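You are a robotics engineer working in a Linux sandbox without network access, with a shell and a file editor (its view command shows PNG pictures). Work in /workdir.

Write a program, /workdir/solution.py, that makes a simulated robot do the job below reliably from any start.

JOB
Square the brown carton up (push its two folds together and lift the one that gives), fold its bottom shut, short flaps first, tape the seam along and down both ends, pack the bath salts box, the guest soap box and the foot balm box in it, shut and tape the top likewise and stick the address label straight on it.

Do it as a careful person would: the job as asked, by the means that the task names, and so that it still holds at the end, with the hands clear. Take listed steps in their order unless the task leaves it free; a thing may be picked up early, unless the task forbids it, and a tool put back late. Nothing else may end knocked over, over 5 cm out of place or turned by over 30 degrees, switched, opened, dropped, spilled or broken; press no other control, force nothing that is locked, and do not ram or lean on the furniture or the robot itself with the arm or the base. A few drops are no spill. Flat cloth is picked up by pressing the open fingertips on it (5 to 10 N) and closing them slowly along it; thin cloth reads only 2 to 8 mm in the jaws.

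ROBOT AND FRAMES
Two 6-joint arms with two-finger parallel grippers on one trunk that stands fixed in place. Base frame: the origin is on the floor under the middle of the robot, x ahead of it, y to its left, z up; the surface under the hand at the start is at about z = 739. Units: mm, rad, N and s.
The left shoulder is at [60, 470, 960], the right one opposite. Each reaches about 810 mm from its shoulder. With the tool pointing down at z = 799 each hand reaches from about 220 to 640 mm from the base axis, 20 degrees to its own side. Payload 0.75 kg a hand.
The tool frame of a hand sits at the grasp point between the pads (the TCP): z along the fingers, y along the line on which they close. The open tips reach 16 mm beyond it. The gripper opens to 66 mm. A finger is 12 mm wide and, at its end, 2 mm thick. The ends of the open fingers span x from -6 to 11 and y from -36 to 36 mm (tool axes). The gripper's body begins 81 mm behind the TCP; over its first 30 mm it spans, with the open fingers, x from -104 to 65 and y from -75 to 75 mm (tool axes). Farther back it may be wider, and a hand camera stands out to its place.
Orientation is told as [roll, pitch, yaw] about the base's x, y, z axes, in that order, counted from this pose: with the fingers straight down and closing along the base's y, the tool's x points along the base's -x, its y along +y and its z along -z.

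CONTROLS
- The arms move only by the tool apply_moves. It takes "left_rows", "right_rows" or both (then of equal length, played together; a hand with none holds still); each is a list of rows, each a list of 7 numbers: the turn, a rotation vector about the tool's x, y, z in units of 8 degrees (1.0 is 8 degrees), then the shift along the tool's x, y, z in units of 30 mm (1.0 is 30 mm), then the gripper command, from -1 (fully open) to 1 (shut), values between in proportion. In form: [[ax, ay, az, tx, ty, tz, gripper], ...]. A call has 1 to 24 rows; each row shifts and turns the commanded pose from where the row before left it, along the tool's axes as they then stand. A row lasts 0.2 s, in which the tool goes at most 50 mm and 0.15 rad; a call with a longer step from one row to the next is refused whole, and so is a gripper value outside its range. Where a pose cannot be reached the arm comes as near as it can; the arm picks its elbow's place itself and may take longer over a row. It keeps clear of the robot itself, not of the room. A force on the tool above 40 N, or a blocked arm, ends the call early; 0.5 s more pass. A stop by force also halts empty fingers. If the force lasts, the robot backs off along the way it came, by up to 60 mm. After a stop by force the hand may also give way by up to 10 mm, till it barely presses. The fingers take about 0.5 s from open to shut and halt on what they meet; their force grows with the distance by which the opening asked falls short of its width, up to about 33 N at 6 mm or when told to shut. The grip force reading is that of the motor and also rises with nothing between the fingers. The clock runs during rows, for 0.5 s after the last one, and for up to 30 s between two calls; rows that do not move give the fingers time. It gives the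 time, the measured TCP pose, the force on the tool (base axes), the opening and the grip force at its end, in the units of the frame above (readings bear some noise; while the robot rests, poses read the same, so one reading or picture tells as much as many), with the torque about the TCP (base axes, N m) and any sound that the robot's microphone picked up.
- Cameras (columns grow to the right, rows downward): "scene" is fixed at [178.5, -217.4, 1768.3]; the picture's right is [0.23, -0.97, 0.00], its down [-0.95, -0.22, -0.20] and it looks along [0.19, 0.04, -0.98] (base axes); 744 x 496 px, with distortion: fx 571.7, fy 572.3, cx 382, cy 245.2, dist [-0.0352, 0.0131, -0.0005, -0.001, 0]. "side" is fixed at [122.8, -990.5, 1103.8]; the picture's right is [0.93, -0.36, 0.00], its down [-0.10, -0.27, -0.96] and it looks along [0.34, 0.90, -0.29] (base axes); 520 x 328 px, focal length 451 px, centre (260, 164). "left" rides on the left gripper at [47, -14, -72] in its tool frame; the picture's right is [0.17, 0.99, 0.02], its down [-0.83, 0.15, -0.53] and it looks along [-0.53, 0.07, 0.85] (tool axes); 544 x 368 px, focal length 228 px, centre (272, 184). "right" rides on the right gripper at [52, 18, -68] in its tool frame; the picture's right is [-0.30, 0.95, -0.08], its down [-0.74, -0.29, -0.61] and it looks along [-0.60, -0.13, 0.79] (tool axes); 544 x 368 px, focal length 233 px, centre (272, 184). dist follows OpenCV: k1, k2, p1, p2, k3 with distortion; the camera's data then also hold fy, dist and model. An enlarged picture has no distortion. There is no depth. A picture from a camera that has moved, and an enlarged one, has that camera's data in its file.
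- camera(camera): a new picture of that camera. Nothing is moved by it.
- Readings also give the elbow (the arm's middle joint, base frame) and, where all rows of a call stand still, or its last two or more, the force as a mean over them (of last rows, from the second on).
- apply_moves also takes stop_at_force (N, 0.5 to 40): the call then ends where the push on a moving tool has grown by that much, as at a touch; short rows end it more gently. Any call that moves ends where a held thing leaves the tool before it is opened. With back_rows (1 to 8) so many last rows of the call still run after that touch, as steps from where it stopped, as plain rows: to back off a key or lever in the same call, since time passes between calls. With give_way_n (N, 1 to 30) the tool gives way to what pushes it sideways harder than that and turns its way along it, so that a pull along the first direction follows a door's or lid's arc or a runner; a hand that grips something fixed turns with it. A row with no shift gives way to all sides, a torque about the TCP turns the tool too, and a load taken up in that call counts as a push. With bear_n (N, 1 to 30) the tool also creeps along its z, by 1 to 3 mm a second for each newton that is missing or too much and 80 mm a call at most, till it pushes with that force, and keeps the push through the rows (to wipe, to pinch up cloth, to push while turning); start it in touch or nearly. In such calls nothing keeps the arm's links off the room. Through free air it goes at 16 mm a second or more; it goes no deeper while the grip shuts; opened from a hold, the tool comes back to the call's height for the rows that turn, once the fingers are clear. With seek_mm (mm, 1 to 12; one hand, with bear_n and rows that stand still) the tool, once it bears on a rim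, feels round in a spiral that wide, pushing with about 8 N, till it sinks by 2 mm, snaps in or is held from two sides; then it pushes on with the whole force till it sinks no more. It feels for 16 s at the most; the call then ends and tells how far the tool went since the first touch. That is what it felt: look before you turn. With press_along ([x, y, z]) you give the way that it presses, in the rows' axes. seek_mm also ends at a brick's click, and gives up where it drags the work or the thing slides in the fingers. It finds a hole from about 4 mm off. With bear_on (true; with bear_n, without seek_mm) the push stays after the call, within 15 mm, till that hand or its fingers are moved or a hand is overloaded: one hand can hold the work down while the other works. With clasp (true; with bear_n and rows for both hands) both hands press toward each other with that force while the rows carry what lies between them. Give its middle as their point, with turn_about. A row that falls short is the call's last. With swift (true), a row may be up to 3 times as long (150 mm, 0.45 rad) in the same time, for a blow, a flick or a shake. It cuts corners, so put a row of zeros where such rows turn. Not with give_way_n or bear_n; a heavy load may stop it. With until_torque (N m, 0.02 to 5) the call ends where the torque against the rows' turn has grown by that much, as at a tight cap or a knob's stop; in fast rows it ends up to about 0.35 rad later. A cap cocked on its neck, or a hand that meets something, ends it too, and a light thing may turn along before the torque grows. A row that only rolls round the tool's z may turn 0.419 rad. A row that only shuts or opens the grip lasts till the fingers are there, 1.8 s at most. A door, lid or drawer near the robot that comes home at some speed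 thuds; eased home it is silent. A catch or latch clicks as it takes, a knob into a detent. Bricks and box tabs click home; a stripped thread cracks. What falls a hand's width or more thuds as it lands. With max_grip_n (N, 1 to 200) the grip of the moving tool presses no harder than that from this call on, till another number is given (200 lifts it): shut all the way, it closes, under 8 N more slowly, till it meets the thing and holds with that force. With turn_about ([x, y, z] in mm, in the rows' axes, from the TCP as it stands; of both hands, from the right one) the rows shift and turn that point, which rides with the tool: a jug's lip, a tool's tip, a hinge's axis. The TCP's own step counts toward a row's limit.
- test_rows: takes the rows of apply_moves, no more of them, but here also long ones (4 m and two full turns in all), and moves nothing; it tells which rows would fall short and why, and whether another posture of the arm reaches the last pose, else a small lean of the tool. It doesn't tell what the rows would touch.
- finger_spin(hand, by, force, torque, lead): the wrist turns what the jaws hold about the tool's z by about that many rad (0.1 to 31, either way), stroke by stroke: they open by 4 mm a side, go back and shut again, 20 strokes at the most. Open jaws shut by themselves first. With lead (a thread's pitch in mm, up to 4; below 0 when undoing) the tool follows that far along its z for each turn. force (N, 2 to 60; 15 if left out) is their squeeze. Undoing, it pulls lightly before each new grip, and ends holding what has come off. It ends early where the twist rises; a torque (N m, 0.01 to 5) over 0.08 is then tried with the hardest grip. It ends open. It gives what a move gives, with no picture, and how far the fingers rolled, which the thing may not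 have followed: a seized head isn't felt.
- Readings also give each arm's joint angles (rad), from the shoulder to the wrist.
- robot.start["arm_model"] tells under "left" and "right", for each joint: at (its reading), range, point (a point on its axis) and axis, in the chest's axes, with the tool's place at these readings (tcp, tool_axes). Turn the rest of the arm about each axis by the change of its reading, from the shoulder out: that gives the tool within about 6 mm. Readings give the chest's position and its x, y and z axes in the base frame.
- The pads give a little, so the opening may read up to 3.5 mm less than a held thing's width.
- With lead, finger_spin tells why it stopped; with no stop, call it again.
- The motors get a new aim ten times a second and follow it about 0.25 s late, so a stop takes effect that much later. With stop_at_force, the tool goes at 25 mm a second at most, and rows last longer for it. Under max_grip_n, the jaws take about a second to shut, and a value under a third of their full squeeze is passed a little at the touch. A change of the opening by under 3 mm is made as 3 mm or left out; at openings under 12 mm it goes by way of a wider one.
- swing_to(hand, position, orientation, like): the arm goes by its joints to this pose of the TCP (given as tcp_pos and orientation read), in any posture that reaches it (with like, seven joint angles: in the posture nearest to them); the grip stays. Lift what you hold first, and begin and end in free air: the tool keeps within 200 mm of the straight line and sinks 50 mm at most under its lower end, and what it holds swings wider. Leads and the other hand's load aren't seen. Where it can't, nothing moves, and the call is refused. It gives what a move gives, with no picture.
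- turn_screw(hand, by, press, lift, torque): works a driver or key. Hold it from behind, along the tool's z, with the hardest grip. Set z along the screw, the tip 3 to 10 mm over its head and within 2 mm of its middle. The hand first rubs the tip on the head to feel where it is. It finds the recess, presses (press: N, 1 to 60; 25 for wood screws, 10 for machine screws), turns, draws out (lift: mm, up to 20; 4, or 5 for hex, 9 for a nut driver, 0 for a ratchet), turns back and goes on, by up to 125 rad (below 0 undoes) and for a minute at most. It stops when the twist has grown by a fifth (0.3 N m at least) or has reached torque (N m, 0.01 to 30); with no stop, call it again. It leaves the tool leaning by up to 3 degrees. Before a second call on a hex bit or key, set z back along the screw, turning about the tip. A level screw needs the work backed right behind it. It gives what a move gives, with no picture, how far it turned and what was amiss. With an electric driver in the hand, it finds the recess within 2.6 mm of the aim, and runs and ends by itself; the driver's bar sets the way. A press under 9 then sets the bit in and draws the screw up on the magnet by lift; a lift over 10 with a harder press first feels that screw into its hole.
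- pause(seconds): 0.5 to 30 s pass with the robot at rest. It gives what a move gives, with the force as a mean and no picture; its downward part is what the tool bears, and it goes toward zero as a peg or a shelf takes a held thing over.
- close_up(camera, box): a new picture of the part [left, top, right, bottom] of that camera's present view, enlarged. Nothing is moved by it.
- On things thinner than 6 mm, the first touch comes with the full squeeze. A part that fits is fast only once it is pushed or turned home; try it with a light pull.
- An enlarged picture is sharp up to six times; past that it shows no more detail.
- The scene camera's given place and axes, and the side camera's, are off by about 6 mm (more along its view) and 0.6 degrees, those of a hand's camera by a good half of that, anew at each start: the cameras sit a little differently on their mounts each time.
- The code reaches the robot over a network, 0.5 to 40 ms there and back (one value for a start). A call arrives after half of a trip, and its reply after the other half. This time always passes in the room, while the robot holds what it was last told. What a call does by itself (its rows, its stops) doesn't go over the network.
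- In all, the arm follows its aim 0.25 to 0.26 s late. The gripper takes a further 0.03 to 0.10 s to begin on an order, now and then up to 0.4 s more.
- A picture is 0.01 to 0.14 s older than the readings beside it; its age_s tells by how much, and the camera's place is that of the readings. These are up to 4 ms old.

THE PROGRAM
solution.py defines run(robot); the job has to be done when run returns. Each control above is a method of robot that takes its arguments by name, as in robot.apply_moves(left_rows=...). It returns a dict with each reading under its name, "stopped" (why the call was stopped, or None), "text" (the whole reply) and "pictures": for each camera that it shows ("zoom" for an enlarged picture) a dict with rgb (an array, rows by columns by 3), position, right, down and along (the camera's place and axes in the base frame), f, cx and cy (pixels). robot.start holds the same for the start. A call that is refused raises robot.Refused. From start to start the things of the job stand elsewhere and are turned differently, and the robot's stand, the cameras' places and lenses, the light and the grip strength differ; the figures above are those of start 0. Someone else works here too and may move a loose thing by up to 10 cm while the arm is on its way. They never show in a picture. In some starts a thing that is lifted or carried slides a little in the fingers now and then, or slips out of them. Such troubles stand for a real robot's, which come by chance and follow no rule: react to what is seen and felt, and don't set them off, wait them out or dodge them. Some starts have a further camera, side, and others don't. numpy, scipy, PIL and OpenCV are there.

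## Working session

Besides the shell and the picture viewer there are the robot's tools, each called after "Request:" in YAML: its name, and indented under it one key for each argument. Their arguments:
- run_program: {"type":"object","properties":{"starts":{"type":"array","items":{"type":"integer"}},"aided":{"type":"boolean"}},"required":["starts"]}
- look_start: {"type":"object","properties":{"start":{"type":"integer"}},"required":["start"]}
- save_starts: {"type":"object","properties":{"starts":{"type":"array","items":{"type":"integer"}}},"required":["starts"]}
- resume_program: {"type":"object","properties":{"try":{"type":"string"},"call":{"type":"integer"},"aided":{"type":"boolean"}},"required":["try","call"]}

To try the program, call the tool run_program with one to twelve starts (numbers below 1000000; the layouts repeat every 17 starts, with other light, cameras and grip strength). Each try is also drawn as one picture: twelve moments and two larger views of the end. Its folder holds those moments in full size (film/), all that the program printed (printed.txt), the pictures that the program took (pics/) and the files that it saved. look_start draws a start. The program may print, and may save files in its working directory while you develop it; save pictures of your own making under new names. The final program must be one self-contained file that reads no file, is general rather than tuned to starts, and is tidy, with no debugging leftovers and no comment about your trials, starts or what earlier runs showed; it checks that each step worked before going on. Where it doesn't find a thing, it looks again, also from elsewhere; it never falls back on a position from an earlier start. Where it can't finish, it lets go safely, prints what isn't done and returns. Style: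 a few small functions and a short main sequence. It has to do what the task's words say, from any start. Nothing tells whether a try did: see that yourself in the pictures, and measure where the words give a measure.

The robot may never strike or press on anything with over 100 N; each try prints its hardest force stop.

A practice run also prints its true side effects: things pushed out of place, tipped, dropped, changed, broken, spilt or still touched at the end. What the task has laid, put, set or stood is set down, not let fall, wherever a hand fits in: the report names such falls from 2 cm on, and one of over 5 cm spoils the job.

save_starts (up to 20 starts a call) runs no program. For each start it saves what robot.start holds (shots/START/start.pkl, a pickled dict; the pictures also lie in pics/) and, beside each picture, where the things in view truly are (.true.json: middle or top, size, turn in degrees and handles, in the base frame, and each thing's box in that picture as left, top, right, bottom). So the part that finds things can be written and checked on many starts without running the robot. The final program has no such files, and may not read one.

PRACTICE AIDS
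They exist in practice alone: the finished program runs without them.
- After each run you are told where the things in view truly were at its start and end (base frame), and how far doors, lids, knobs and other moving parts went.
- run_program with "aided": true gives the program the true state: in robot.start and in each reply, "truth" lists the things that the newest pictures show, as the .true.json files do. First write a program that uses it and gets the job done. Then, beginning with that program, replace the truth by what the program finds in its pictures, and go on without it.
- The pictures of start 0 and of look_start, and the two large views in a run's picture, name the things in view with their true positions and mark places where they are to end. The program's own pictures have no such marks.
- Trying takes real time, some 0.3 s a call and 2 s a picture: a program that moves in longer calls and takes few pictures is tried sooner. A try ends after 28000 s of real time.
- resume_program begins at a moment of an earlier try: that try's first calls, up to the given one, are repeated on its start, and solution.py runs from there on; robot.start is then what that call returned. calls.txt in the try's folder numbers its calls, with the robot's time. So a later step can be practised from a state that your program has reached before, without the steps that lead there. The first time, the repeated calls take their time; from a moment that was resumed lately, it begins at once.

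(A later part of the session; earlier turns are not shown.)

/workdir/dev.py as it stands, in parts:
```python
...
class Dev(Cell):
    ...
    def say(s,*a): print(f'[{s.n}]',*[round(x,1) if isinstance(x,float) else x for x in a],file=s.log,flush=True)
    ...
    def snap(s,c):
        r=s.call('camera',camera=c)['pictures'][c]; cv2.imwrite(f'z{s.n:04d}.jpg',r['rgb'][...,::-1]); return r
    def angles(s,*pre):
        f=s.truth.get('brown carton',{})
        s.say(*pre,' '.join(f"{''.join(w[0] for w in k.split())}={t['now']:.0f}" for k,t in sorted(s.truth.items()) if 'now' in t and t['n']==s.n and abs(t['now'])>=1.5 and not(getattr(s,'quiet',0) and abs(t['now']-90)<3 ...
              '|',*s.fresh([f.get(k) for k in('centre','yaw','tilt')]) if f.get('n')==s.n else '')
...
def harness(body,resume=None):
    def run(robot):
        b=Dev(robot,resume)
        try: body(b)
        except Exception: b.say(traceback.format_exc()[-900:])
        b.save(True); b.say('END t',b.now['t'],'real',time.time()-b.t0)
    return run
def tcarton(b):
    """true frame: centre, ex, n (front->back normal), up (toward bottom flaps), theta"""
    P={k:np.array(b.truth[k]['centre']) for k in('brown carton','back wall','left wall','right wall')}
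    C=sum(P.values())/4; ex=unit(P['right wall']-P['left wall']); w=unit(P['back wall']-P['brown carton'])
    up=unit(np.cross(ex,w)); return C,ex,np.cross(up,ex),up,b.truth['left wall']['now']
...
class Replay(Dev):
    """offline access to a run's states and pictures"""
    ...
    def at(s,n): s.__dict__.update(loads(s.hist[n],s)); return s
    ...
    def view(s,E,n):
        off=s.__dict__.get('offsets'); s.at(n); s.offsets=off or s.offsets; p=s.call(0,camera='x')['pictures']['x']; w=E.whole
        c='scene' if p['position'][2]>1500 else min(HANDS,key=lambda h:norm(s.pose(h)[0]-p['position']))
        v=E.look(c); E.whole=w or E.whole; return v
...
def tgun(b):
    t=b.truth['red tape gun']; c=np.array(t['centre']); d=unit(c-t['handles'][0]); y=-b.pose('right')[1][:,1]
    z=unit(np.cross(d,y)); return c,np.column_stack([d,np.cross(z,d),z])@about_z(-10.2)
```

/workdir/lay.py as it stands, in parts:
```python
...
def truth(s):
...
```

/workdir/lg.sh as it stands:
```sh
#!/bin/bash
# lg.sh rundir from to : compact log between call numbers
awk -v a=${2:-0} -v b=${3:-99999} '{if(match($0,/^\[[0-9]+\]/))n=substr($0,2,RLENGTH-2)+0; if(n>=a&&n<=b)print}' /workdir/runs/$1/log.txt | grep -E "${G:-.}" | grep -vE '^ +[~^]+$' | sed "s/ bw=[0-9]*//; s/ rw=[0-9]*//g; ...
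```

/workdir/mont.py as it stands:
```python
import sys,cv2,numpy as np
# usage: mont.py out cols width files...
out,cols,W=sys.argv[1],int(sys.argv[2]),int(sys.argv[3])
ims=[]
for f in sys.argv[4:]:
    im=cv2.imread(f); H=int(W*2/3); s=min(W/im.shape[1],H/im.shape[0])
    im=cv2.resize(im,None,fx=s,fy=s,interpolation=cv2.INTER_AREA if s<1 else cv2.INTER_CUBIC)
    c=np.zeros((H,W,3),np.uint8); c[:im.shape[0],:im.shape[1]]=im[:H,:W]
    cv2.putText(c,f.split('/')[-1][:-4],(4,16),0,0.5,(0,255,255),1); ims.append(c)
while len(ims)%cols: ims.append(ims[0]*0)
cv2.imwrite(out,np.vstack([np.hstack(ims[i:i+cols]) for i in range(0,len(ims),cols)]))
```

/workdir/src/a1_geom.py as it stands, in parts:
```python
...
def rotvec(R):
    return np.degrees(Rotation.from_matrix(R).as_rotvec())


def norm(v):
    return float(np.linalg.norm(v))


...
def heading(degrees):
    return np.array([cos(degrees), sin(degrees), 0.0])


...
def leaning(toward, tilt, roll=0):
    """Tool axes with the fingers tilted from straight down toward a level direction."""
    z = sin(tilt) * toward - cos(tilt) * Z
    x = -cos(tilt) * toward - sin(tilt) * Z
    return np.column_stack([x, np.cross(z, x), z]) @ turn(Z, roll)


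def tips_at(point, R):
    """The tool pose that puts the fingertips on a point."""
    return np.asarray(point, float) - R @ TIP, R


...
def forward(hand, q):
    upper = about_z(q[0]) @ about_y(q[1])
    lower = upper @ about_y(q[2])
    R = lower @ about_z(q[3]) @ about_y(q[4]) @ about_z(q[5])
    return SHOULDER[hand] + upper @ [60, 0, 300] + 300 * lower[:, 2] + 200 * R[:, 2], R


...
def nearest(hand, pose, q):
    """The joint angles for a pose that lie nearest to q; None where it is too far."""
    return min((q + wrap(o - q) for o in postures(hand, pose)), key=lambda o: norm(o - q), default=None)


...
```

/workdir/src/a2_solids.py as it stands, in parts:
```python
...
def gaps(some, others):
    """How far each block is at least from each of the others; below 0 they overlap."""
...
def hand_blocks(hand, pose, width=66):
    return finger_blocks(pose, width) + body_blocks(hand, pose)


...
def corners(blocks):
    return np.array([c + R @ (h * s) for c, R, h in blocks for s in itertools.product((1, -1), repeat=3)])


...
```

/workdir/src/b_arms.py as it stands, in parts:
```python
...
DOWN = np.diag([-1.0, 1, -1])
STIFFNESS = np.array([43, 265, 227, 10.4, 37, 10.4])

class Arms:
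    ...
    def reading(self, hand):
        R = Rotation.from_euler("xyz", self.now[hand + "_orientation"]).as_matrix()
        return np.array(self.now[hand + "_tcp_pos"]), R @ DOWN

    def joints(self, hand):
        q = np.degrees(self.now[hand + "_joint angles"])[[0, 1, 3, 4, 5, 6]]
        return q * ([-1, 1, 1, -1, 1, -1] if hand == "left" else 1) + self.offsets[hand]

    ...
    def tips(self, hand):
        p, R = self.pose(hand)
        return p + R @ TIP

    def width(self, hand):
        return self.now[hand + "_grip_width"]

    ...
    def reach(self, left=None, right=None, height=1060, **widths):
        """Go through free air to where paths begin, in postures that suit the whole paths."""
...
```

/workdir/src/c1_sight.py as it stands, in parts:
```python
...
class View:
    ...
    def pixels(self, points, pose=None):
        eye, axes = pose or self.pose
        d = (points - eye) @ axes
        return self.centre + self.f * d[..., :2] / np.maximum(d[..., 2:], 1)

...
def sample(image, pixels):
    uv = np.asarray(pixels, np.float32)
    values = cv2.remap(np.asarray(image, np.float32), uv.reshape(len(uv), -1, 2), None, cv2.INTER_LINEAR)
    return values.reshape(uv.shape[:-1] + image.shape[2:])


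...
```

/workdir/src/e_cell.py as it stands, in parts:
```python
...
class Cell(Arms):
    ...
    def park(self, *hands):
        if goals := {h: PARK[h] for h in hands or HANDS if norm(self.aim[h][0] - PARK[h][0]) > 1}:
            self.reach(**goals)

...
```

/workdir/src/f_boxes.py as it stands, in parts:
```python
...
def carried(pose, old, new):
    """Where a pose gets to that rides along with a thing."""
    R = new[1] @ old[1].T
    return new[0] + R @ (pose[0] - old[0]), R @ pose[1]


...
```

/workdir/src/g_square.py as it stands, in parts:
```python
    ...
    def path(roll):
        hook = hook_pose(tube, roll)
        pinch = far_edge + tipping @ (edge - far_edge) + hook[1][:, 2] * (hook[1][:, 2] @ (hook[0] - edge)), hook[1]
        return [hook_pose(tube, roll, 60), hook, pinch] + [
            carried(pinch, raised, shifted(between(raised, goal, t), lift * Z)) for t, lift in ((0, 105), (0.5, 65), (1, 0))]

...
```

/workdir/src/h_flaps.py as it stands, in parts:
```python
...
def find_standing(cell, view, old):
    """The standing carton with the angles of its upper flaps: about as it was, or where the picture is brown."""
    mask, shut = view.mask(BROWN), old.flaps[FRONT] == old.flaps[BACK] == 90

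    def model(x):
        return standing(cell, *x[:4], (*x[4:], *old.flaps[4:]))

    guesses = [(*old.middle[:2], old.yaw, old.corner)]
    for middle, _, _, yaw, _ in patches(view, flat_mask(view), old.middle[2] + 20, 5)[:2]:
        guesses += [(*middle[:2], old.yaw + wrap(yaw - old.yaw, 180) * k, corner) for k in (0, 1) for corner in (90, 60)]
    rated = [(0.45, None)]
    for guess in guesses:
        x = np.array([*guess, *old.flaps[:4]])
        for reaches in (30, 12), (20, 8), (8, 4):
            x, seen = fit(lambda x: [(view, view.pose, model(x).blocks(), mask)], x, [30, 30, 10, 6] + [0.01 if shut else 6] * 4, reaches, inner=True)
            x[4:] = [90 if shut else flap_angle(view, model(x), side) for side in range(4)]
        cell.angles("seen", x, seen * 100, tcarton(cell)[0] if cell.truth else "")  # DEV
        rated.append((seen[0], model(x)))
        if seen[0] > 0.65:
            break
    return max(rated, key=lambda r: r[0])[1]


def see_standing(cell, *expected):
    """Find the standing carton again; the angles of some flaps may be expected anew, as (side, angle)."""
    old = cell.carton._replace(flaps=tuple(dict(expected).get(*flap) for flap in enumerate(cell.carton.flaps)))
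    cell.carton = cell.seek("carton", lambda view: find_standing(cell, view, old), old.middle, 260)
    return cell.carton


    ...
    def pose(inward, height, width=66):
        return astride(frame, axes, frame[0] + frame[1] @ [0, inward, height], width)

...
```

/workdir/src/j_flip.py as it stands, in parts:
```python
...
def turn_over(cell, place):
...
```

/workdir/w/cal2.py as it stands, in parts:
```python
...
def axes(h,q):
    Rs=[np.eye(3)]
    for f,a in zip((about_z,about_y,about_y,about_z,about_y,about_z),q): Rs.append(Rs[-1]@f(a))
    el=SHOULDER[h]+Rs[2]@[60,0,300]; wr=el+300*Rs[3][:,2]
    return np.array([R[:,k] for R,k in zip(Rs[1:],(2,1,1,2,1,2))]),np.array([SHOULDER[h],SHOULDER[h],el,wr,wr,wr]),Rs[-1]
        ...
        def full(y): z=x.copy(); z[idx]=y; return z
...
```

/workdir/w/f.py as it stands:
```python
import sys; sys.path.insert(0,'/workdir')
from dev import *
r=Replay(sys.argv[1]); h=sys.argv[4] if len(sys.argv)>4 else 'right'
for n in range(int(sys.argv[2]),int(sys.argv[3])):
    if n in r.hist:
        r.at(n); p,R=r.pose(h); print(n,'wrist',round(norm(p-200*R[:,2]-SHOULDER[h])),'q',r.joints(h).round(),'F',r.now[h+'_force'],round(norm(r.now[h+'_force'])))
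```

```bash
cd /workdir && cat > w/r1.py <<'EOF'
import sys; sys.path.insert(0,'/workdir')
from dev import *
r=Replay(sys.argv[1])
for n in range(int(sys.argv[2]),int(sys.argv[3])):
    if n in r.hist:
        r.at(n)
        if r.gun_hold is None or r.truth['red tape gun']['n']!=n: continue
        C=r.carton; loc=lambda g:C.axes.T@(g[0]+g[1]@ROLLER-C.middle)
        est=carried(ORIGIN,r.gun_hold,r.pose('right')); aim=carried(ORIGIN,r.gun_hold,r.aim['right']); T=tgun(r)
        t=tcarton(r); A=np.array(t[1:4]); 
        print(n,'aim',loc(aim).round(),'est',loc(est).round(),'true',loc(T).round(),'trueC',(A@(T[0]+T[1]@ROLLER-t[0])).round(),'F',(C.axes.T@r.now['right_force']).round(),'M',(10*C.axes.T@r.now['right_moment']).round())
EOF
python3 w/r1.py 086_start5 165 200 | sed 's/\.//g; s/  */ /g'; echo; python3 w/r1.py 086_start1 195 230 | sed 's/\.//g; s/  */ /g'
```

```text
165 aim [ 496 -277 -11] est [ 209 -116 44] true [207 -96 43] trueC [204 -91 40] F [-0 -0 -2] M [-1 1 1]
166 aim [148 -0 66] est [139 12 79] true [139 30 80] trueC [136 36 77] F [-5 -5 -7] M [ 1 -0 -0]
167 aim [147 10 66] est [139 23 79] true [138 41 80] trueC [136 36 77] F [-4 -5 -7] M [ 1 -0 -0]
168 aim [153 21 72] est [145 33 85] true [138 41 80] trueC [136 36 77] F [-4 -5 -7] M [ 1 -0 -0]
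169 aim [130 0 10] est [137 8 19] true [129 16 14] trueC [126 11 11] F [-5 -7 -4] M [-0 -6 -1]
170 aim [108 0 10] est [129 9 18] true [125 18 8] trueC [125 12 -2] F [15 7 -5] M [-1 -9 2]
171 aim [104 -0 54] est [125 5 60] true [121 12 50] trueC [124 8 38] F [ 6 0 -7] M [ -0 -10 -2]
172 aim [114 -0 66] est [121 6 77] true [117 12 67] trueC [115 7 64] F [-8 -7 -6] M [-0 -3 -1]
173 aim [111 -0 74] est [103 11 90] true [96 16 82] trueC [94 11 79] F [ 9 10 -3] M [1 0 1]
174 aim [94 -0 70] est [87 9 84] true [82 17 75] trueC [80 12 72] F [ 8 9 -3] M [0 0 1]
175 aim [85 -0 51] est [75 14 73] true [67 16 67] trueC [64 12 63] F [6 7 3] M [-1 5 1]
176 aim [40 0 51] est [38 15 75] true [30 9 67] trueC [28 5 63] F [3 5 6] M [-1 4 1]
177 aim [40 0 51] est [37 15 75] true [30 10 67] trueC [28 5 63] F [2 5 7] M [-1 4 0]
178 aim [43 -5 53] est [40 10 76] true [30 10 67] trueC [28 5 63] F [2 5 7] M [-1 4 0]
179 aim [-20 0 51] est [-10 15 78] true [-13 6 67] trueC [-16 3 63] F [ 2 5 11] M [-2 -1 -0]
180 aim [-70 0 51] est [-48 15 76] true [-39 2 68] trueC [-42 -0 64] F [ 3 -4 5] M [ 1 -6 1]
181 aim [-70 0 51] est [-49 15 75] true [-41 -4 68] trueC [-45 2 64] F [ 3 -4 5] M [ 0 -5 1]
182 aim [-70 0 51] est [-49 14 74] true [-41 -9 68] trueC [-44 2 65] F [ 2 -3 3] M [-0 -6 1]
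183 aim [-108 0 51] est [-92 13 72] true [-84 -12 67] trueC [-88 1 64] F [ 5 -6 -1] M [-1 -2 1]
184 aim [-124 0 54] est [-121 12 70] true [-115 -8 61] trueC [-119 5 57] F [ 6 -5 -4] M [-0 3 1]
185 aim [-122 -0 40] est [-126 10 51] true [-121 -12 40] trueC [-125 2 36] F [ 4 -4 -3] M [-1 6 1]
186 aim [-100 -0 36] est [-120 11 46] true [-119 -9 29] trueC [-124 6 25] F [-12 6 -6] M [-0 9 -2]
187 aim [-98 -0 -14] est [-118 13 -4] true [-120 -7 -23] trueC [-125 8 -26] F [-10 5 -5] M [ 1 7 -1]
188 aim [-98 -0 -14] est [-116 15 -1] true [-120 -7 -18] trueC [-125 8 -22] F [-11 5 -4] M [ 1 5 -0]
189 aim [-98 -0 -14] est [-121 15 0] true [-127 -7 -17] trueC [-132 8 -21] F [-11 6 -2] M [ 0 4 -2]
190 aim [-98 0 -14] est [-126 15 2] true [-134 -6 -14] trueC [-140 9 -18] F [-11 5 1] M [ 1 5 -1]
191 aim [-98 0 -14] est [-131 15 4] true [-144 -8 -11] trueC [-149 9 -14] F [-12 6 3] M [ 2 5 -2]
192 aim [-151 0 0] est [-147 13 8] true [-152 -2 -9] trueC [-158 15 -12] F [ 6 -5 -5] M [1 4 1]
193 aim [-151 0 0] est [-146 13 9] true [-152 -2 -8] trueC [-145 56 -12] F [ 5 -5 -6] M [2 3 2]
194 aim [-151 0 0] est [-146 13 9] true [-152 -2 -8] trueC [-145 56 -12] F [ 6 -6 -6] M [1 4 2]
195 aim [-151 0 0] est [-146 13 9] true [-152 -2 -8] trueC [-145 56 -12] F [ 7 -5 -5] M [1 3 1]
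196 aim [-151 0 0] est [-146 13 9] true [-152 -2 -8] trueC [-145 56 -12] F [ 6 -5 -5] M [1 3 1]
197 aim [-151 -0 106] est [-143 12 116] true [-153 -2 99] trueC [-151 44 96] F [-1 1 -8] M [2 2 1]
198 aim [ -0 -0 116] est [ 0 4 116] true [-10 -4 107] trueC [ -8 43 104] F [-1 -7 -9] M [ 2 -0 -0]
199 aim [126 -0 116] est [123 5 121] true [112 -0 114] trueC [115 48 111] F [-6 -6 -7] M [ 1 -2 -1]

195 aim [396 -75 -11] est [394 -80 -21] true [394 -80 -22] trueC [395 -74 -17] F [ 1 1 -8] M [-2 -1 -0]
196 aim [396 -75 -11] est [278 22 147] true [279 21 146] trueC [280 27 151] F [-4 -3 -8] M [-3 -2 -0]
197 aim [396 -75 -11] est [119 9 166] true [121 7 167] trueC [122 13 172] F [-6 -4 -8] M [-1 -4 -1]
198 aim [396 -75 -11] est [ 65 -53 134] true [ 68 -55 132] trueC [ 69 -49 138] F [-1 -0 -1] M [-1 -2 0]
199 aim [148 0 66] est [142 10 77] true [145 7 74] trueC [146 13 79] F [-5 -5 -6] M [-1 -0 1]
200 aim [147 5 66] est [142 14 77] true [145 12 74] trueC [146 13 79] F [-5 -5 -6] M [-1 -0 1]
201 aim [151 1 72] est [146 11 82] true [146 10 73] trueC [147 11 78] F [-5 -5 -6] M [-1 -0 1]
202 aim [130 0 10] est [127 12 23] true [125 11 15] trueC [126 12 20] F [-0 0 -2] M [-1 -3 -1]
203 aim [108 0 10] est [125 8 19] true [123 8 9] trueC [125 9 15] F [13 6 -6] M [-1 -6 2]
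204 aim [104 0 54] est [102 9 72] true [101 8 62] trueC [102 9 67] F [ 0 1 -8] M [ 1 -2 -1]
205 aim [114 0 66] est [110 9 82] true [109 10 72] trueC [110 11 77] F [-9 -6 -6] M [ 1 -2 -1]
206 aim [111 -0 74] est [106 11 91] true [106 12 81] trueC [107 13 86] F [10 8 -4] M [ 1 -0 1]
207 aim [94 0 70] est [89 11 85] true [90 11 75] trueC [91 12 81] F [ 8 8 -3] M [1 0 1]
208 aim [85 0 51] est [77 11 68] true [79 12 58] trueC [80 12 63] F [6 6 0] M [-0 4 2]
209 aim [40 -0 51] est [35 10 66] true [37 10 58] trueC [38 11 63] F [3 5 3] M [-3 4 1]
210 aim [40 -0 51] est [35 10 66] true [37 10 58] trueC [38 11 63] F [3 6 3] M [-1 3 0]
211 aim [41 -1 52] est [36 9 68] true [37 10 58] trueC [38 11 63] F [3 6 3] M [-1 3 0]
212 aim [-20 0 51] est [-17 8 67] true [-17 10 58] trueC [-16 11 64] F [1 3 3] M [-1 2 0]
213 aim [-70 -0 51] est [-56 10 67] true [-55 10 59] trueC [-54 11 64] F [ 2 -4 1] M [-2 -1 1]
214 aim [-70 -0 51] est [-56 11 67] true [-55 12 59] trueC [-55 15 64] F [ 2 -3 1] M [ 0 -2 1]
215 aim [-70 -0 51] est [-56 11 67] true [-55 12 59] trueC [-55 15 64] F [ 2 -3 0] M [ 0 -2 1]
216 aim [-108 -0 51] est [-97 12 66] true [-95 13 58] trueC [-95 15 63] F [ 5 -5 -3] M [-2 1 0]
217 aim [-124 -0 54] est [-122 11 65] true [-119 12 57] trueC [-119 14 62] F [ 5 -5 -5] M [-1 4 1]
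218 aim [-122 -0 40] est [-127 14 55] true [-124 16 49] trueC [-124 18 54] F [-2 1 -0] M [-1 4 1]
219 aim [-100 -0 36] est [-124 11 44] true [-125 12 32] trueC [-124 13 37] F [-11 6 -5] M [-1 9 -2]
220 aim [-98 -0 -14] est [-121 12 -9] true [-126 14 -23] trueC [-125 15 -18] F [-6 1 -1] M [ 0 8 -1]
221 aim [-98 -0 -14] est [-118 13 -6] true [-126 14 -21] trueC [-126 15 -16] F [-9 6 -5] M [ 1 5 -2]
222 aim [-98 -0 -14] est [-123 13 -4] true [-132 12 -18] trueC [-131 14 -12] F [-11 6 -3] M [ 1 5 -1]
223 aim [-98 -0 -14] est [-128 13 -2] true [-139 12 -15] trueC [-139 14 -10] F [-10 5 -1] M [ 0 6 -2]
224 aim [-98 0 -14] est [-134 14 -0] true [-145 12 -12] trueC [-145 14 -7] F [-10 5 2] M [ 1 7 -2]
225 aim [-151 0 -0] est [-148 11 8] true [-156 5 -6] trueC [-161 10 -1] F [ 6 -5 -5] M [-0 4 1]
226 aim [-151 0 -0] est [-147 11 8] true [-157 7 -6] trueC [-162 12 -1] F [ 5 -5 -4] M [0 3 1]
227 aim [-151 0 -0] est [-147 11 8] true [-157 7 -6] trueC [-162 12 -1] F [ 5 -4 -4] M [0 3 1]
228 aim [-151 0 -0] est [-147 11 8] true [-157 7 -6] trueC [-162 12 -1] F [ 4 -5 -4] M [0 3 1]
229 aim [-151 0 -0] est [-147 11 8] true [-157 7 -6] trueC [-162 12 -1] F [ 5 -5 -5] M [0 3 1]
```

```bash
cd /workdir && cat > w/r2.py <<'EOF'
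import sys; sys.path.insert(0,'/workdir')
from dev import *
def lead(q,pt,F):
    f=lambda q:forward('right',q)[0]+forward('right',q)[1]@pt
    L=np.array([f(q+e)-f(q-e) for e in np.eye(6)/2]); return np.degrees(np.degrees(L)@F/1000/STIFFNESS)
for d,ns in (('086_start5',[161,162,163,164,165,166,197,198,199,200,201,202]),('086_start1',[194,195,196,197,198,199,230,231,232,233,234]),('085_start0',[300,303,304,305,306,342])):
  r=Replay(d)
  for n in ns:
    if n in r.hist:
        r.at(n)
        if r.gun_hold is None: continue
        q=r.joints('right')-r.offsets['right']; qs=nearest('right',r.sent['right'],q); qr=nearest('right',r.reading('right'),q)
        com=r.gun_hold[1].T@(np.array([10,-10,0])-r.gun_hold[0])
        print(d[-6:],n,'q',q.round(),'sent-read',(qs-qr).round(1),'tcp',lead(q,0*Z,4.3*Z).round(1),'com',lead(q,com,4.3*Z).round(1),'right' in r.unsure)
EOF
python3 w/r2.py | sed 's/  */ /g'; sed -n 156,170p runs/086_start5/calls.txt | cut -c1-150
```

```text
start5 163 q [ -15. 17. 85. -0. 78. -148.] sent-read [-0.2 -2.3 -1.1 0.1 -0.1 -0. ] tcp [ 0. -0.4 -0.3 -0. 0. 0. ] com [ 0. -0.5 -0.4 -0.5 -0.3 0. ] False
start5 164 q [ -12. 5. 82. 18. 76. -111.] sent-read [ 0.1 -0.9 -0.5 0.6 -0.7 -0.6] tcp [ 0. -0.4 -0.4 1.4 -0.4 0. ] com [ 0. -0.4 -0.4 0.6 -0.6 -0.5] False
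start5 165 q [ -8. 9. 81. 41. 72. -66.] sent-read [ 0.2 -0.6 -0.8 0.9 -0.1 0.1] tcp [ 0. -0.4 -0.4 3. -0.3 0. ] com [ 0. -0.4 -0.4 2.7 -0.3 -0. ] False
start5 166 q [ -2. 24. 65. 53. 70. -43.] sent-read [ 0.1 -0.6 -1. 0.7 -0.1 0.1] tcp [ 0. -0.5 -0.4 3.5 -0.3 0. ] com [ 0. -0.5 -0.4 3.8 -0.2 0.4] False
start5 197 q [ 80. 14. 69. -49. 73. 30.] sent-read [-0. -2.7 -0.5 -0.5 -0.1 -1.2] tcp [ 0. -0.5 -0.4 -3.4 -0.4 0. ] com [ 0. -0.4 -0.4 -3.9 -0.3 -0.7] False
start5 198 q [ 33. -3. 85. 10. 52. -13.] sent-read [ 0.1 -0.4 -1.9 0.5 0.4 -0.4] tcp [ 0. -0.5 -0.5 0.7 -0.9 0. ] com [ 0. -0.4 -0.5 0.4 -0.9 -0.2] False
start5 199 q [ 4. 15. 65. 41. 71. -37.] sent-read [ 0.3 -0.6 -1.5 1.1 0.1 0.3] tcp [ 0. -0.5 -0.4 2.9 -0.5 0. ] com [ 0. -0.5 -0.4 2.8 -0.5 0.1] False
start5 200 q [ -5. 4. 79. 24. 74. -85.] sent-read [-0.4 -2.6 0.1 0.1 0.1 -1. ] tcp [ 0. -0.4 -0.4 1.8 -0.5 0. ] com [ 0. -0.4 -0.4 1.1 -0.6 -0.5] False
start5 201 q [ -13. 3. 82. 5. 77. -135.] sent-read [-0.1 -0.5 -0.8 -0.2 -0.1 -0.5] tcp [ 0. -0.4 -0.4 0.4 -0.4 0. ] com [ 0. -0.5 -0.4 -0.2 -0.7 -0.3] False
start5 202 q [ -14. 16. 85. -1. 78. -148.] sent-read [-0.3 -0.8 -0.3 0. 0.1 -0.3] tcp [ 0. -0.4 -0.3 -0. -0. 0. ] com [ 0. -0.5 -0.4 -0.4 -0.3 0. ] False
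start1 195 q [ -6. 19. 82. 0. 80. 158.] sent-read [ 0.2 -2.1 -1.2 0.2 0.1 -0. ] tcp [ 0. -0.4 -0.3 0. 0. 0. ] com [ 0. -0.5 -0.4 0.7 -0.3 -0. ] False
start1 196 q [ -6. 8. 77. 12. 79. 113.] sent-read [-0.1 -0.8 -0.7 0.8 -0.6 0.2] tcp [ 0. -0.4 -0.4 1. -0.3 0. ] com [ 0. -0.4 -0.4 2.3 -0.5 0.3] False
start1 197 q [-7. 10. 77. 27. 78. 57.] sent-read [ 0. -0.6 -0.8 1.1 -0.4 0. ] tcp [ 0. -0.4 -0.4 2.1 -0.3 0. ] com [ 0. -0.4 -0.4 3.4 -0.2 0.6] False
start1 198 q [-6. 13. 77. 42. 76. 1.] sent-read [ 0.1 -0.6 -0.2 1.2 -0.3 0.1] tcp [ 0. -0.4 -0.4 3.1 -0.2 0. ] com [ 0. -0.4 -0.3 3.8 -0. 0.8] False
start1 199 q [ -3. 29. 57. 53. 75. -39.] sent-read [ 0.3 -0.8 -0.9 1. -0.4 0.1] tcp [ 0. -0.5 -0.4 3.7 -0.3 0. ] com [ 0. -0.5 -0.4 4. -0.2 0.5] False
start1 230 q [ 82. 6. 84. -55. 64. 38.] sent-read [ 0.2 -2. -2. -0.3 0.7 -1.8] tcp [ 0. -0.4 -0.4 -3.5 -0.3 0. ] com [ 0. -0.4 -0.4 -4.2 -0.3 -0.7] False
start1 231 q [ 31. -6. 91. 15. 46. -16.] sent-read [-0.3 -0.4 -1.2 1.6 -0.2 -1.3] tcp [ 0. -0.4 -0.5 0.9 -1. 0. ] com [ 0. -0.4 -0.5 0.7 -1. -0.1] False
start1 232 q [ 3. 14. 70. 46. 67. -38.] sent-read [ 0.1 -0.2 -1.9 1.1 0.1 0. ] tcp [ 0. -0.5 -0.4 3.1 -0.5 0. ] com [ 0. -0.5 -0.4 3.3 -0.5 0.2] False
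start1 233 q [-1. 5. 79. 36. 70. 13.] sent-read [-0.1 -2. -1. 0.2 0.3 1.6] tcp [ 0. -0.4 -0.4 2.6 -0.5 0. ] com [ 0. -0.4 -0.4 3.3 -0.4 0.7] False
start1 234 q [-3. 5. 80. 22. 74. 68.] sent-read [-0.1 -1.1 -0.9 0.3 0.2 1.3] tcp [ 0. -0.4 -0.4 1.7 -0.5 0. ] com [ 0. -0.4 -0.4 2.9 -0.4 0.6] False
156 331.6 s close_up
157 337.1 s apply_moves
158 338.4 s apply_moves
159 339.9 s apply_moves
160 344.7 s apply_moves
161 347.2 s apply_moves
162 348.5 s apply_moves
163 349.8 s apply_moves
164 355.2 s apply_moves
165 360.5 s apply_moves
166 364.5 s apply_moves
167 364.5 s close_up
168 364.7 s close_up
169 367.8 s apply_moves
170 368.7 s apply_movesTraceback (most recent call last):
  File "/workdir/w/r2.py", line 11, in <module>
    if r.gun_hold is None: continue
       ^^^^^^^^^^
AttributeError: 'Replay' object has no attribute 'gun_hold'
```

```bash
cd /workdir && cat > w/r3.py <<'EOF'
import sys; sys.path.insert(0,'/workdir')
from dev import *
def jac(h,q):
    J=[]
    for e in np.eye(6)/2:
        a,b=forward(h,q-e),forward(h,q+e); J.append(np.r_[np.degrees(b[0]-a[0])/1000,rotvec(b[1]@a[1].T)])
    return np.array(J)
for d in '086_start5','086_start1','086_start13':
  r=Replay(d)
  for h in HANDS:
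    D=[]
    for n in sorted(r.hist)[2:]:
        r.at(n)
        if h in r.unsure: continue
        q=r.joints(h)-r.offsets[h]; qs=nearest(h,r.sent[h],q); qr=nearest(h,r.reading(h),q)
        if qs is None or qr is None or abs(q[4])<25: continue
        tau=-jac(h,q)@np.r_[r.now[h+'_force'],r.now[h+'_moment']]
        D.append((tau,qs-qr))
    D=np.array(D); out=[]
    for j in range(6):
        x,y=D[:,0,j],np.radians(D[:,1,j]); k=np.abs(y)<0.3
        for _ in range(3):
            p=np.polyfit(x[k],y[k],1); e=y-np.polyval(p,x); k=np.abs(e)<3*e[k].std()
        out.append(f'{1/p[0]:.0f}({np.degrees(p[1]):.1f},r={np.corrcoef(x[k],y[k])[0,1]:.2f},max{np.abs(x[k]).max():.1f})')
    print(d,h,len(D),*out)
EOF
python3 w/r3.py
```

```text
086_start5 left 155 98(0.2,r=0.70,max2.4) 259(-0.6,r=0.72,max10.1) 396(-0.7,r=0.50,max6.2) 309(-0.0,r=0.23,max1.1) 289(0.1,r=0.58,max1.9) -43(0.1,r=-0.14,max0.2)
086_start5 right 204 105(0.0,r=0.90,max6.6) 239(-0.6,r=0.49,max4.4) 186(-0.4,r=0.81,max5.4) 82(0.0,r=0.81,max2.1) -954(0.1,r=-0.21,max3.7) 11(-0.0,r=0.93,max0.7)
086_start1 left 196 366(-0.1,r=0.20,max1.6) 206(-1.0,r=0.78,max10.7) 397(-0.3,r=0.47,max6.9) 162(-0.0,r=0.32,max0.5) 332(0.0,r=0.49,max2.2) 56(-0.1,r=0.08,max0.1)
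086_start1 right 211 109(0.0,r=0.82,max3.9) 179(-0.5,r=0.57,max4.2) 236(-0.5,r=0.72,max4.3) 74(0.0,r=0.74,max1.6) -1576(0.0,r=-0.11,max3.1) 10(0.0,r=0.92,max0.7)
086_start13 left 139 -1034(0.3,r=-0.06,max1.3) 292(-0.7,r=0.79,max8.9) 268(-0.4,r=0.80,max6.1) 467(-0.1,r=0.17,max1.0) -5071(-0.1,r=-0.04,max1.7) 18(0.3,r=0.25,max0.1)
086_start13 right 187 312(0.1,r=0.42,max5.3) 185(-0.5,r=0.71,max6.9) 263(-0.5,r=0.67,max4.0) 58(-0.0,r=0.80,max1.7) -917(0.1,r=-0.21,max4.1) 14(0.1,r=0.72,max0.4)
```

```bash
cd /workdir && G='rip|snap|^\[[0-9]+\] \[' ./lg.sh 086_start1 214 231 | cut -c1-70 | paste - - | cut -c1-140; echo; G='rip|snap|^\[[0-9]+\] \[' ./lg.sh 085_start0 326 342 | cut -c1-70 | paste - - | cut -c1-140; cat all.sh
```

```text
[216] rip	[216] [-108 51 40] [-95 12 58] [2 -2 0] M 1
[217] [-123 54 56] [-119 11 56] [3 -0 0] M 4	[218] [-121 40 61] [-123 15 48] [4 -1 2] M 4
[219] rip	[219] [-99 36 61] [-124 11 32] [4 2 2] M 8
[220] rip	[220] [-97 -14 56] [-125 13 -23] [4 4 2] M 8
[221] [-97 -14 48] [-126 13 -21] [4 4 1] M 5	[222] [-97 -14 42] [-131 12 -17] [4 4 1] M 5
[223] [-97 -14 36] [-138 12 -15] [3 5 1] M 6	[224] [-97 -14 30] [-144 11 -12] [4 6 1] M 7 | [364 -226 859 -45 90]
[225] [-150 0 40] [-156 4 -5] [1 2 -1] M 3 | [369 -231 859 -44 90]	[229] [-150 0 40] [-156 7 -5] [1 2 -0] M 3
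[230] snap	[230] [-150 106 30] [-149 6 100] [1 1 -1] M 2
[231] [0 116 0] [-5 3 111] [0 1 -1] M -0	

[327] rip	[327] [-108 51 40] [-101 1 61] [-0 -1 1] M -3 21
[328] [-123 54 56] [-130 -7 47] [-1 1 -1] M 4 21	[329] [-121 40 62] [-127 -6 31] [-1 2 -0] M 4 21
[330] [-107 36 62] [-123 -2 28] [-0 2 0] M 5 21	[331] [-103 36 62] [-124 -3 25] [-0 3 0] M 6 21
[332] [-99 36 62] [-124 -1 23] [0 4 0] M 7 21	[333] rip
[333] [-95 36 62] [-124 -0 22] [0 5 1] M 8 21	[334] rip
[334] [-93 18 62] [-123 -2 4] [0 5 0] M 8 22	[335] [-93 0 62] [-123 -4 -15] [0 5 0] M 8 22
[337] [-93 0 54] [-124 -3 -15] [0 6 -0] M 6 22	[338] snap
[338] [-93 0 46] [-124 -4 -12] [-0 6 -1] M 6 22 | [367 -244 865 -44 90	[339] [-155 5 40] [-166 -6 -1] [-1 3 -1] M 3 22
[340] [-185 30 40] [-197 -6 23] [-1 3 -1] M 2 22	
#!/bin/bash
# logs of the last run number (TAIL lines each)
cd /workdir; r=${1:-$(ls runs | tail -1 | cut -c1-3)}; for d in $(ls -dv runs/${r}_*); do echo "## $d"; grep -E "${G:-.}" $d/log.txt | sed 's/ bw=[0-9]*//; s/ rw=[0-9]*//g; s/\.0\b//g; s/  */ /g; s/, / /g' | cut -c1-${W:-200} | tail -${TAIL:-8}; done
```

```bash
cd /workdir && ls runs/086_start5 runs/086_start5/film runs/086_start1/film | tr '\n' ' ' | cut -c1-1500
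```

```text
runs/086_start1/film: 00_0s.png 01_19s.png 02_49s.png 03_73s.png 04_90s.png 05_114s.png 06_159s.png 07_203s.png 08_256s.png 09_324s.png 10_411s.png 11_491s.png  runs/086_start5: calls.txt film film.png hist.pkl log.txt p0004.pkl p0005.pkl p0006.pkl p0008.pkl p0010.pkl p0012.pkl p0014.pkl p0016.pkl p0019.pkl p0021.pkl p0023.pkl p0028.pkl p0030.pkl p0032.pkl p0034.pkl p0036.pkl p0039.pkl p0041.pkl p0043.pkl p0046.pkl p0047.pkl p0048.pkl p0049.pkl p0050.pkl p0053.pkl p0067.pkl p0089.pkl p0100.pkl p0111.pkl p0120.pkl p0133.pkl p0144.pkl p0150.pkl p0156.pkl p0167.pkl p0168.pkl p0178.pkl p0209.pkl p0232.pkl pics printed.txt solution.py  runs/086_start5/film: 00_0s.png 01_21s.png 02_49s.png 03_77s.png 04_105s.png 05_134s.png 06_162s.png 07_205s.png 08_259s.png 09_337s.png 10_416s.png 11_490s.png 
```

```bash
cd /workdir && sed -i 's/STIFFNESS = np.array(\[43, 265, 227, 10.4, 37, 10.4\])/STIFFNESS = np.array([43, 265, 227, 60, 37, 10.4])/' src/b_arms.py && python3 - <<'EOF'
import re
p='/workdir/src/h_flaps.py'; s=open(p).read()
s=s.replace('''        cell.angles("seen", x, seen * 100, tcarton(cell)[0] if cell.truth else "")  # DEV
        rated.append((seen[0], model(x)))
        if seen[0] > 0.65:
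            break
''','''        rated.append((seen[0], model(x)))
        if seen[0] > 0.55:
            break
    cell.angles("seen", len(rated) - 1, x, seen * 100, tcarton(cell)[0] if cell.truth else "")  # DEV
''')
open(p,'w').write(s)
EOF
cat > solution.py <<'EOF'
import sys; sys.path.insert(0,'/workdir')
from dev import *
def body(b):
    b.quiet=1
    C=see_standing(b); ex=C.axes[:,0]
    b.reach(tips_at(C.at(-200,0,70),leaning(heading(C.yaw-15),55)),tips_at(C.at(190,0,70),leaning(-ex,50,180)),left_width=66,right_width=66)
    b.snap('left'); b.snap('right')
    turn_over(b,b.workplace); b.park(); see_standing(b); b.say('== turned')
run=harness(body,('086_start5',208))
EOF
export OMP_NUM_THREADS=1; python3 dry.py
```

```text
t=0 calls=0  FAILED a place is out of reach reach:138<body:6<go:51 left[0] [-67.  14. 114. -51.  -5.  49.] 378 right[0] None 610
```

```bash
cd /workdir && sed -i 's/leaning(heading(C.yaw-15),55)),tips_at(C.at(190,0,70),leaning(-ex,50,180))/leaning(heading(C.yaw-15),30)),tips_at(C.at(175,0,70),leaning(-ex,35,180))/' solution.py; export OMP_NUM_THREADS=1; python3 dry.py
```

```text
t=29 calls=14 right far -0 turn_over:29<body:8 
```

Request:
run_program:
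  starts: []

```text
refused: 1 to 12 whole numbers below 1000000
```

Request:
resume_program:
  try: "086_start5"
  call: 208
  aided: true

```text
start 5: the program ran to its end; ended at 493 s after 27 calls; force stops 1, the hardest at 40 N; side effects: none; picture: runs/087_start5/film.png
truly, at the start (base frame, mm): brown carton middle [502.0, -165.0, 736.0], turned -89.0 degrees; bath salts box middle [459.0, 61.0, 754.0], turned 167.0 degrees; brown carton inside top [457.0, -166.0, 812.0], turned -89.0 degrees; guest soap box middle [629.0, 200.0, 749.0], turned -11.0 degrees; foot balm box middle [427.0, 206.0, 752.0], turned 76.0 degrees; address label middle [619.0, 83.0, 809.0], turned -106.0 degrees; brown carton left bottom flap middle [416.0, -132.0, 742.0], turned to 0.0 degrees (shut 90.0, open 0.0); brown carton front bottom flap middle [413.0, -167.0, 736.0], turned to 0.0 degrees (shut 90.0, open 0.0); brown carton left wall middle [501.0, -130.0, 742.0], turned to 2.0 degrees (shut 90.0, open 0.0); brown carton back bottom flap middle [417.0, -317.0, 745.0], turned to 0.0 degrees (shut 90.0, open 0.0); brown carton right bottom flap middle [421.0, -352.0, 738.0], turned to -0.0 degrees (shut 90.0, open 0.0); brown carton back wall middle [505.0, -315.0, 745.0], turned to 178.0 degrees (shut 90.0, open 0.0); label feeder middle [643.0, 76.0, 771.0], turned -106.0 degrees; brown carton left top flap middle [586.0, -128.0, 742.0], turned to 0.0 degrees (shut 90.0, open 0.0); brown carton front top flap middle [591.0, -163.0, 736.0], turned to 0.0 degrees (shut 90.0, open 0.0); brown carton right wall middle [506.0, -350.0, 738.0], turned to 2.0 degrees (shut 90.0, open 0.0)
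truly, at the end (base frame, mm): brown carton middle [459.0, -116.0, 786.0], turned -50.0 degrees; bath salts box middle [459.0, 61.0, 754.0], turned 167.0 degrees; brown carton inside top [400.0, -166.0, 742.0], turned -50.0 degrees; guest soap box middle [629.0, 200.0, 749.0], turned -11.0 degrees; foot balm box middle [427.0, 206.0, 752.0], turned 76.0 degrees; address label middle [619.0, 83.0, 809.0], turned -106.0 degrees; red tape gun middle [491.0, -563.0, 763.0], turned -48.0 degrees
truly, parts that move: brown carton left bottom flap turns from 90 (shut) to 0 (open) degrees: 0 at the start, -1.7 to 150.5 on the way, 90 at the end; brown carton front bottom flap turns from 90 (shut) to 0 (open) degrees: 0 at the start, 0 to 90.4 on the way, 90.3 at the end; brown carton left wall turns from 90 (shut) to 0 (open) degrees: 2 at the start, 2 to 135 on the way, 87.6 at the end; brown carton back bottom flap turns from 90 (shut) to 0 (open) degrees: 0 at the start, -4.9 to 90.4 on the way, 90.3 at the end; brown carton right bottom flap turns from 90 (shut) to 0 (open) degrees: -0 at the start, -0.2 to 154 on the way, 90 at the end; brown carton back wall turns from 90 (shut) to 0 (open) degrees: 178 at the start, 45 to 178 on the way, 92.4 at the end; brown carton left top flap turns from 90 (shut) to 0 (open) degrees: 0 at the start, -0.3 to 0 on the way, -0.3 at the end; brown carton front top flap turns from 90 (shut) to 0 (open) degrees: 0 at the start, -7.8 to 1.6 on the way, 1.1 at the end
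```

```bash
cd /workdir && ./lg.sh 087_start5 && python3 mont.py w/a.png 2 544 runs/087_start5/z*.jpg
```

```text
[209] seen 9 [377 -201 -48 87 90 90 90 90] [83] [382 -200 860]
[213] seen 1 [377 -201 -48 87 90 90 90 90] [87] [382 -200 860]
[218] [-117 0 -36] [113 -14 -34] -45 0 | [326 -247 860 -46 90]
[219] [-115 0 -35] [114 -14 -21] -49 -4 | [337 -205 956 -49 90]
[220] [-116 0 -36] [115 -16 -27] -48 -1 | [338 -203 960 -49 90]
[221] [-116 -0 -36] [114 -15 -32] -49 -0 | [336 -203 963 -49 90]
[222] [-116 -1 -34] [114 -17 -28] -48 0 | [334 -205 944 -49 76]
[223] [-116 -3 -31] [113 -16 -27] -50 1 | [335 -203 916 -50 57]
[224] [-116 -4 -28] [113 -15 -26] -51 2 | [343 -196 892 -52 37]
[225] [-116 -5 -24] [112 -12 -24] -53 1 | [356 -184 871 -53 18]
[226] [-116 -3 -21] [113 -11 -23] -53 1 rtf=2 | [375 -170 859 -54 2]
[227] [-115 2 -17] [114 0 -33] -56 -2 rtf=3 | [418 -133 855 -56 44]
[228] [-115 3 -17] [114 6 -42] -56 -5 rtf=7 | [424 -124 856 -56 52]
[229] [-117 7 -18] [113 -1 -25] -49 -1 | [456 -116 788 -50 90]
[230] STOP ['stopped in row 3 (left hand): the force on the tool passed its limit at 40 N (the readings are from after the stop); the commanded pose is now the measured o
[231] STOP ["left hand out of reach approached as far as the arm can: row 14 (row 14: the arm can't take that pose from this posture; short by 27 mm and 07 rad)"]
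[235] seen 1 [392 -162 -50 92 -0 -5 2 5] [76] [402 -168 786] | [459 -116 786 -50 90]
[235] == turned
[235] END t 493 real 52
```

View /workdir/w/a.png

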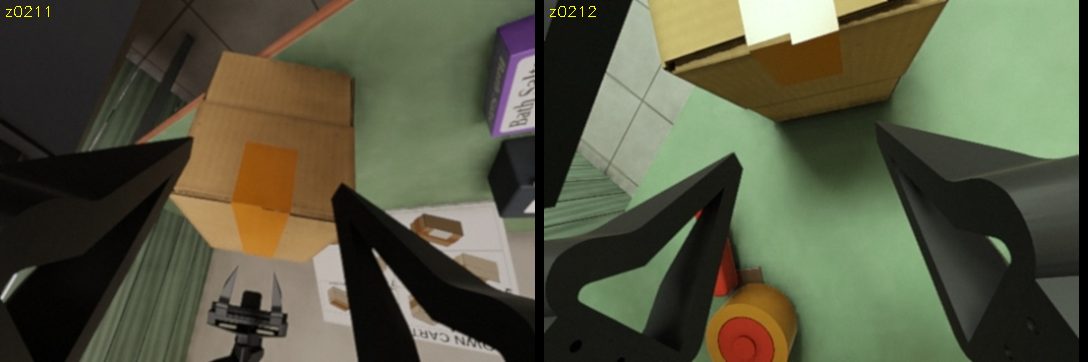

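```bash
cd /workdir && python3 w/f.py 087_start5 226 233 left; python3 w/f.py 087_start5 226 232 right; cat > w/t.py <<'EOF'
import sys; sys.path.insert(0,'/workdir')
from dev import *
r=Replay('087_start5')
for n in 228,229,230,231:
    r.at(n)
    for h in HANDS:
        B=hand_blocks(h,r.pose(h),r.width(h)); print(n,h,r.tips(h),r.aim[h][0]-r.pose(h)[0],'trunk',gaps(B,TRUNK).ravel()[8:].round(),'low',corners(B)[:,2].min()-r.table)
EOF
python3 w/t.py; grep -n '^\[230' runs/087_start5/log.txt
```

```text
226 wrist 393 q [-61.  25. 110.  16. -30. -11.] F [-1.2, 0.6, -3.5] 4
227 wrist 393 q [-61.  25. 110.  16. -30. -11.] F [-2.9, 0.6, -3.8] 5
228 wrist 392 q [-61.  25. 110.  16. -30. -11.] F [-2.1, 2.6, -3.4] 5
229 wrist 414 q [-64.  45. 105.   3. -43.  -1.] F [-7.5, 11.2, 4.2] 14
230 wrist 413 q [-64.  45. 105.   3. -44.  -1.] F [-1.7, 2.1, 0.7] 3
231 wrist 212 q [-44. -41. 150.  -2.   0.  14.] F [2.6, -3.3, -0.3] 4
232 wrist 406 q [ 35. -11. 107.  -0.  85.  35.] F [4.8, 3.6, 1.1] 6
226 wrist 549 q [  7.  56.  61.  68. 119. -83.] F [-3.8, -5.7, 0.1] 7
227 wrist 549 q [   7.   52.   61.   61.  116. -103.] F [15.9, -5.6, -3.1] 17
228 wrist 531 q [   7.   44.   69.   56.  107. -124.] F [15.1, -6.4, -3.0] 17
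229 wrist 559 q [   7.   63.   57.   52.  106. -132.] F [-2.9, -7.2, 1.5] 8
230 wrist 562 q [   7.   65.   55.   52.  107. -132.] F [10.6, 2.0, -4.1] 12
231 wrist 485 q [  -7.   10.   85.   38.  101. -110.] F [7.7, -0.7, 2.0] 8
228 left [321.3 -65.3 929.1] [-2.3 -3.4  2.2] trunk [ 95. 137.  96. 114. 116.] low 162.990410846165
228 right [ 460.4 -249.5  930. ] [ 0.7 -1.7  1.4] trunk [305. 353. 333. 365. 291.] low 173.9121461551199
229 left [318.4 -83.  808.1] [ 4.2 -1.   3.5] trunk [30. 62. 67. 17. 28.] low 42.04274452299103
229 right [ 474.6 -253.4  811.3] [ 2.5 -2.7  0.5] trunk [298. 345. 337. 359. 232.] low 54.21622026620753
230 left [318.4 -82.4 808.7] [0. 0. 0.] trunk [30. 62. 67. 16. 27.] low 41.880444724181984
230 right [ 476.4 -256.1  803.1] [0. 0. 0.] trunk [301. 345. 339. 359. 226.] low 45.1166335287603
231 left [ 301.1  238.8 1050.7] [0. 0. 0.] trunk [199. 229. 176. 218. 249.] low 285.73834222615733
231 right [ 428.4 -386.7 1056.4] [0. 0. 0.] trunk [273. 325. 312. 327. 371.] low 323.37085300815306
15:[230] STOP ['stopped in row 3 (left hand): the force on the tool passed its limit at 40 N (the readings are from after the stop); the commanded pose is now the measured one']
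```

```bash
cd /workdir && ls runs/087_start5/film; sed -n 228,231p runs/087_start5/calls.txt; python3 mont.py w/a.png 2 700 start0/pics/000_scene.png start0/pics/000_side.png
```

```text
00_0s.png
01_30s.png
02_57s.png
03_77s.png
04_105s.png
05_134s.png
06_173s.png
07_220s.png
08_276s.png
09_337s.png
10_416s.png
11_493s.png
228 479.6 s apply_moves
229 481.7 s apply_moves
230 482.8 s apply_moves
231 486.7 s apply_moves
```

View /workdir/w/a.png

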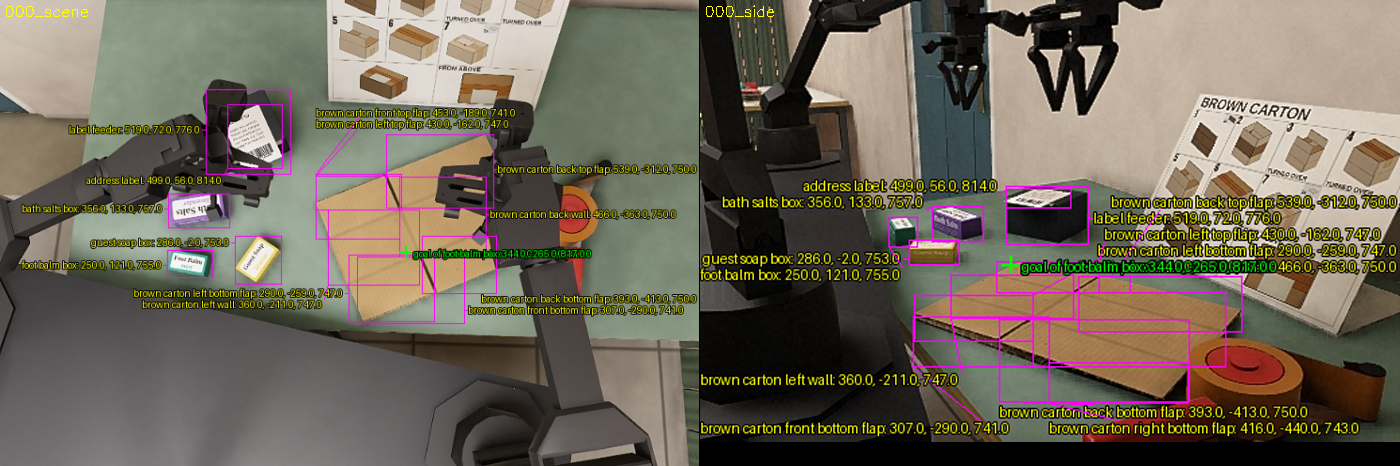

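```bash
cd /workdir && cat > w/t.py <<'EOF'
import sys; sys.path.insert(0,'/workdir')
from dev import *
for d in '086_start5','086_start1','086_start13':
    r=Replay(d); E=r.at(60).eyes; v=r.view(E,4); out=[]
    for y in range(-250,351,100):
        xs=np.arange(130,230.); P=np.c_[xs,np.full(100,y),np.full(100,840)]
        c=sample(v.rgb,v.pixels(P)[None])[0]; g=np.linalg.norm(c[2:]-c[:-2],axis=1); out.append((y,int(xs[1+g.argmax()])))
    print(d,v.pose[0].round(),out)
r=Replay('087_start5'); r.at(229); print(r.offsets, r.reading('left')[0]-r.pose('left')[0])
EOF
python3 w/t.py
```

```text
086_start5 [ 333. -202. 1725.] [(-250, 145), (-150, 175), (-50, 176), (50, 176), (150, 177), (250, 187), (350, 188)]
086_start1 [ 615.  110. 1776.] [(-250, 206), (-150, 206), (-50, 206), (50, 179), (150, 179), (250, 206), (350, 207)]
086_start13 [ 615.  -76. 1807.] [(-250, 212), (-150, 211), (-50, 183), (50, 182), (150, 180), (250, 179), (350, 204)]
{'left': array([-0.4,  0.4, -0.1,  0.6,  0.5,  3.5]), 'right': array([-0.3,  0. ,  0.5,  0.3,  0.5,  0.4])} [5.4 1.2 5.7]
```

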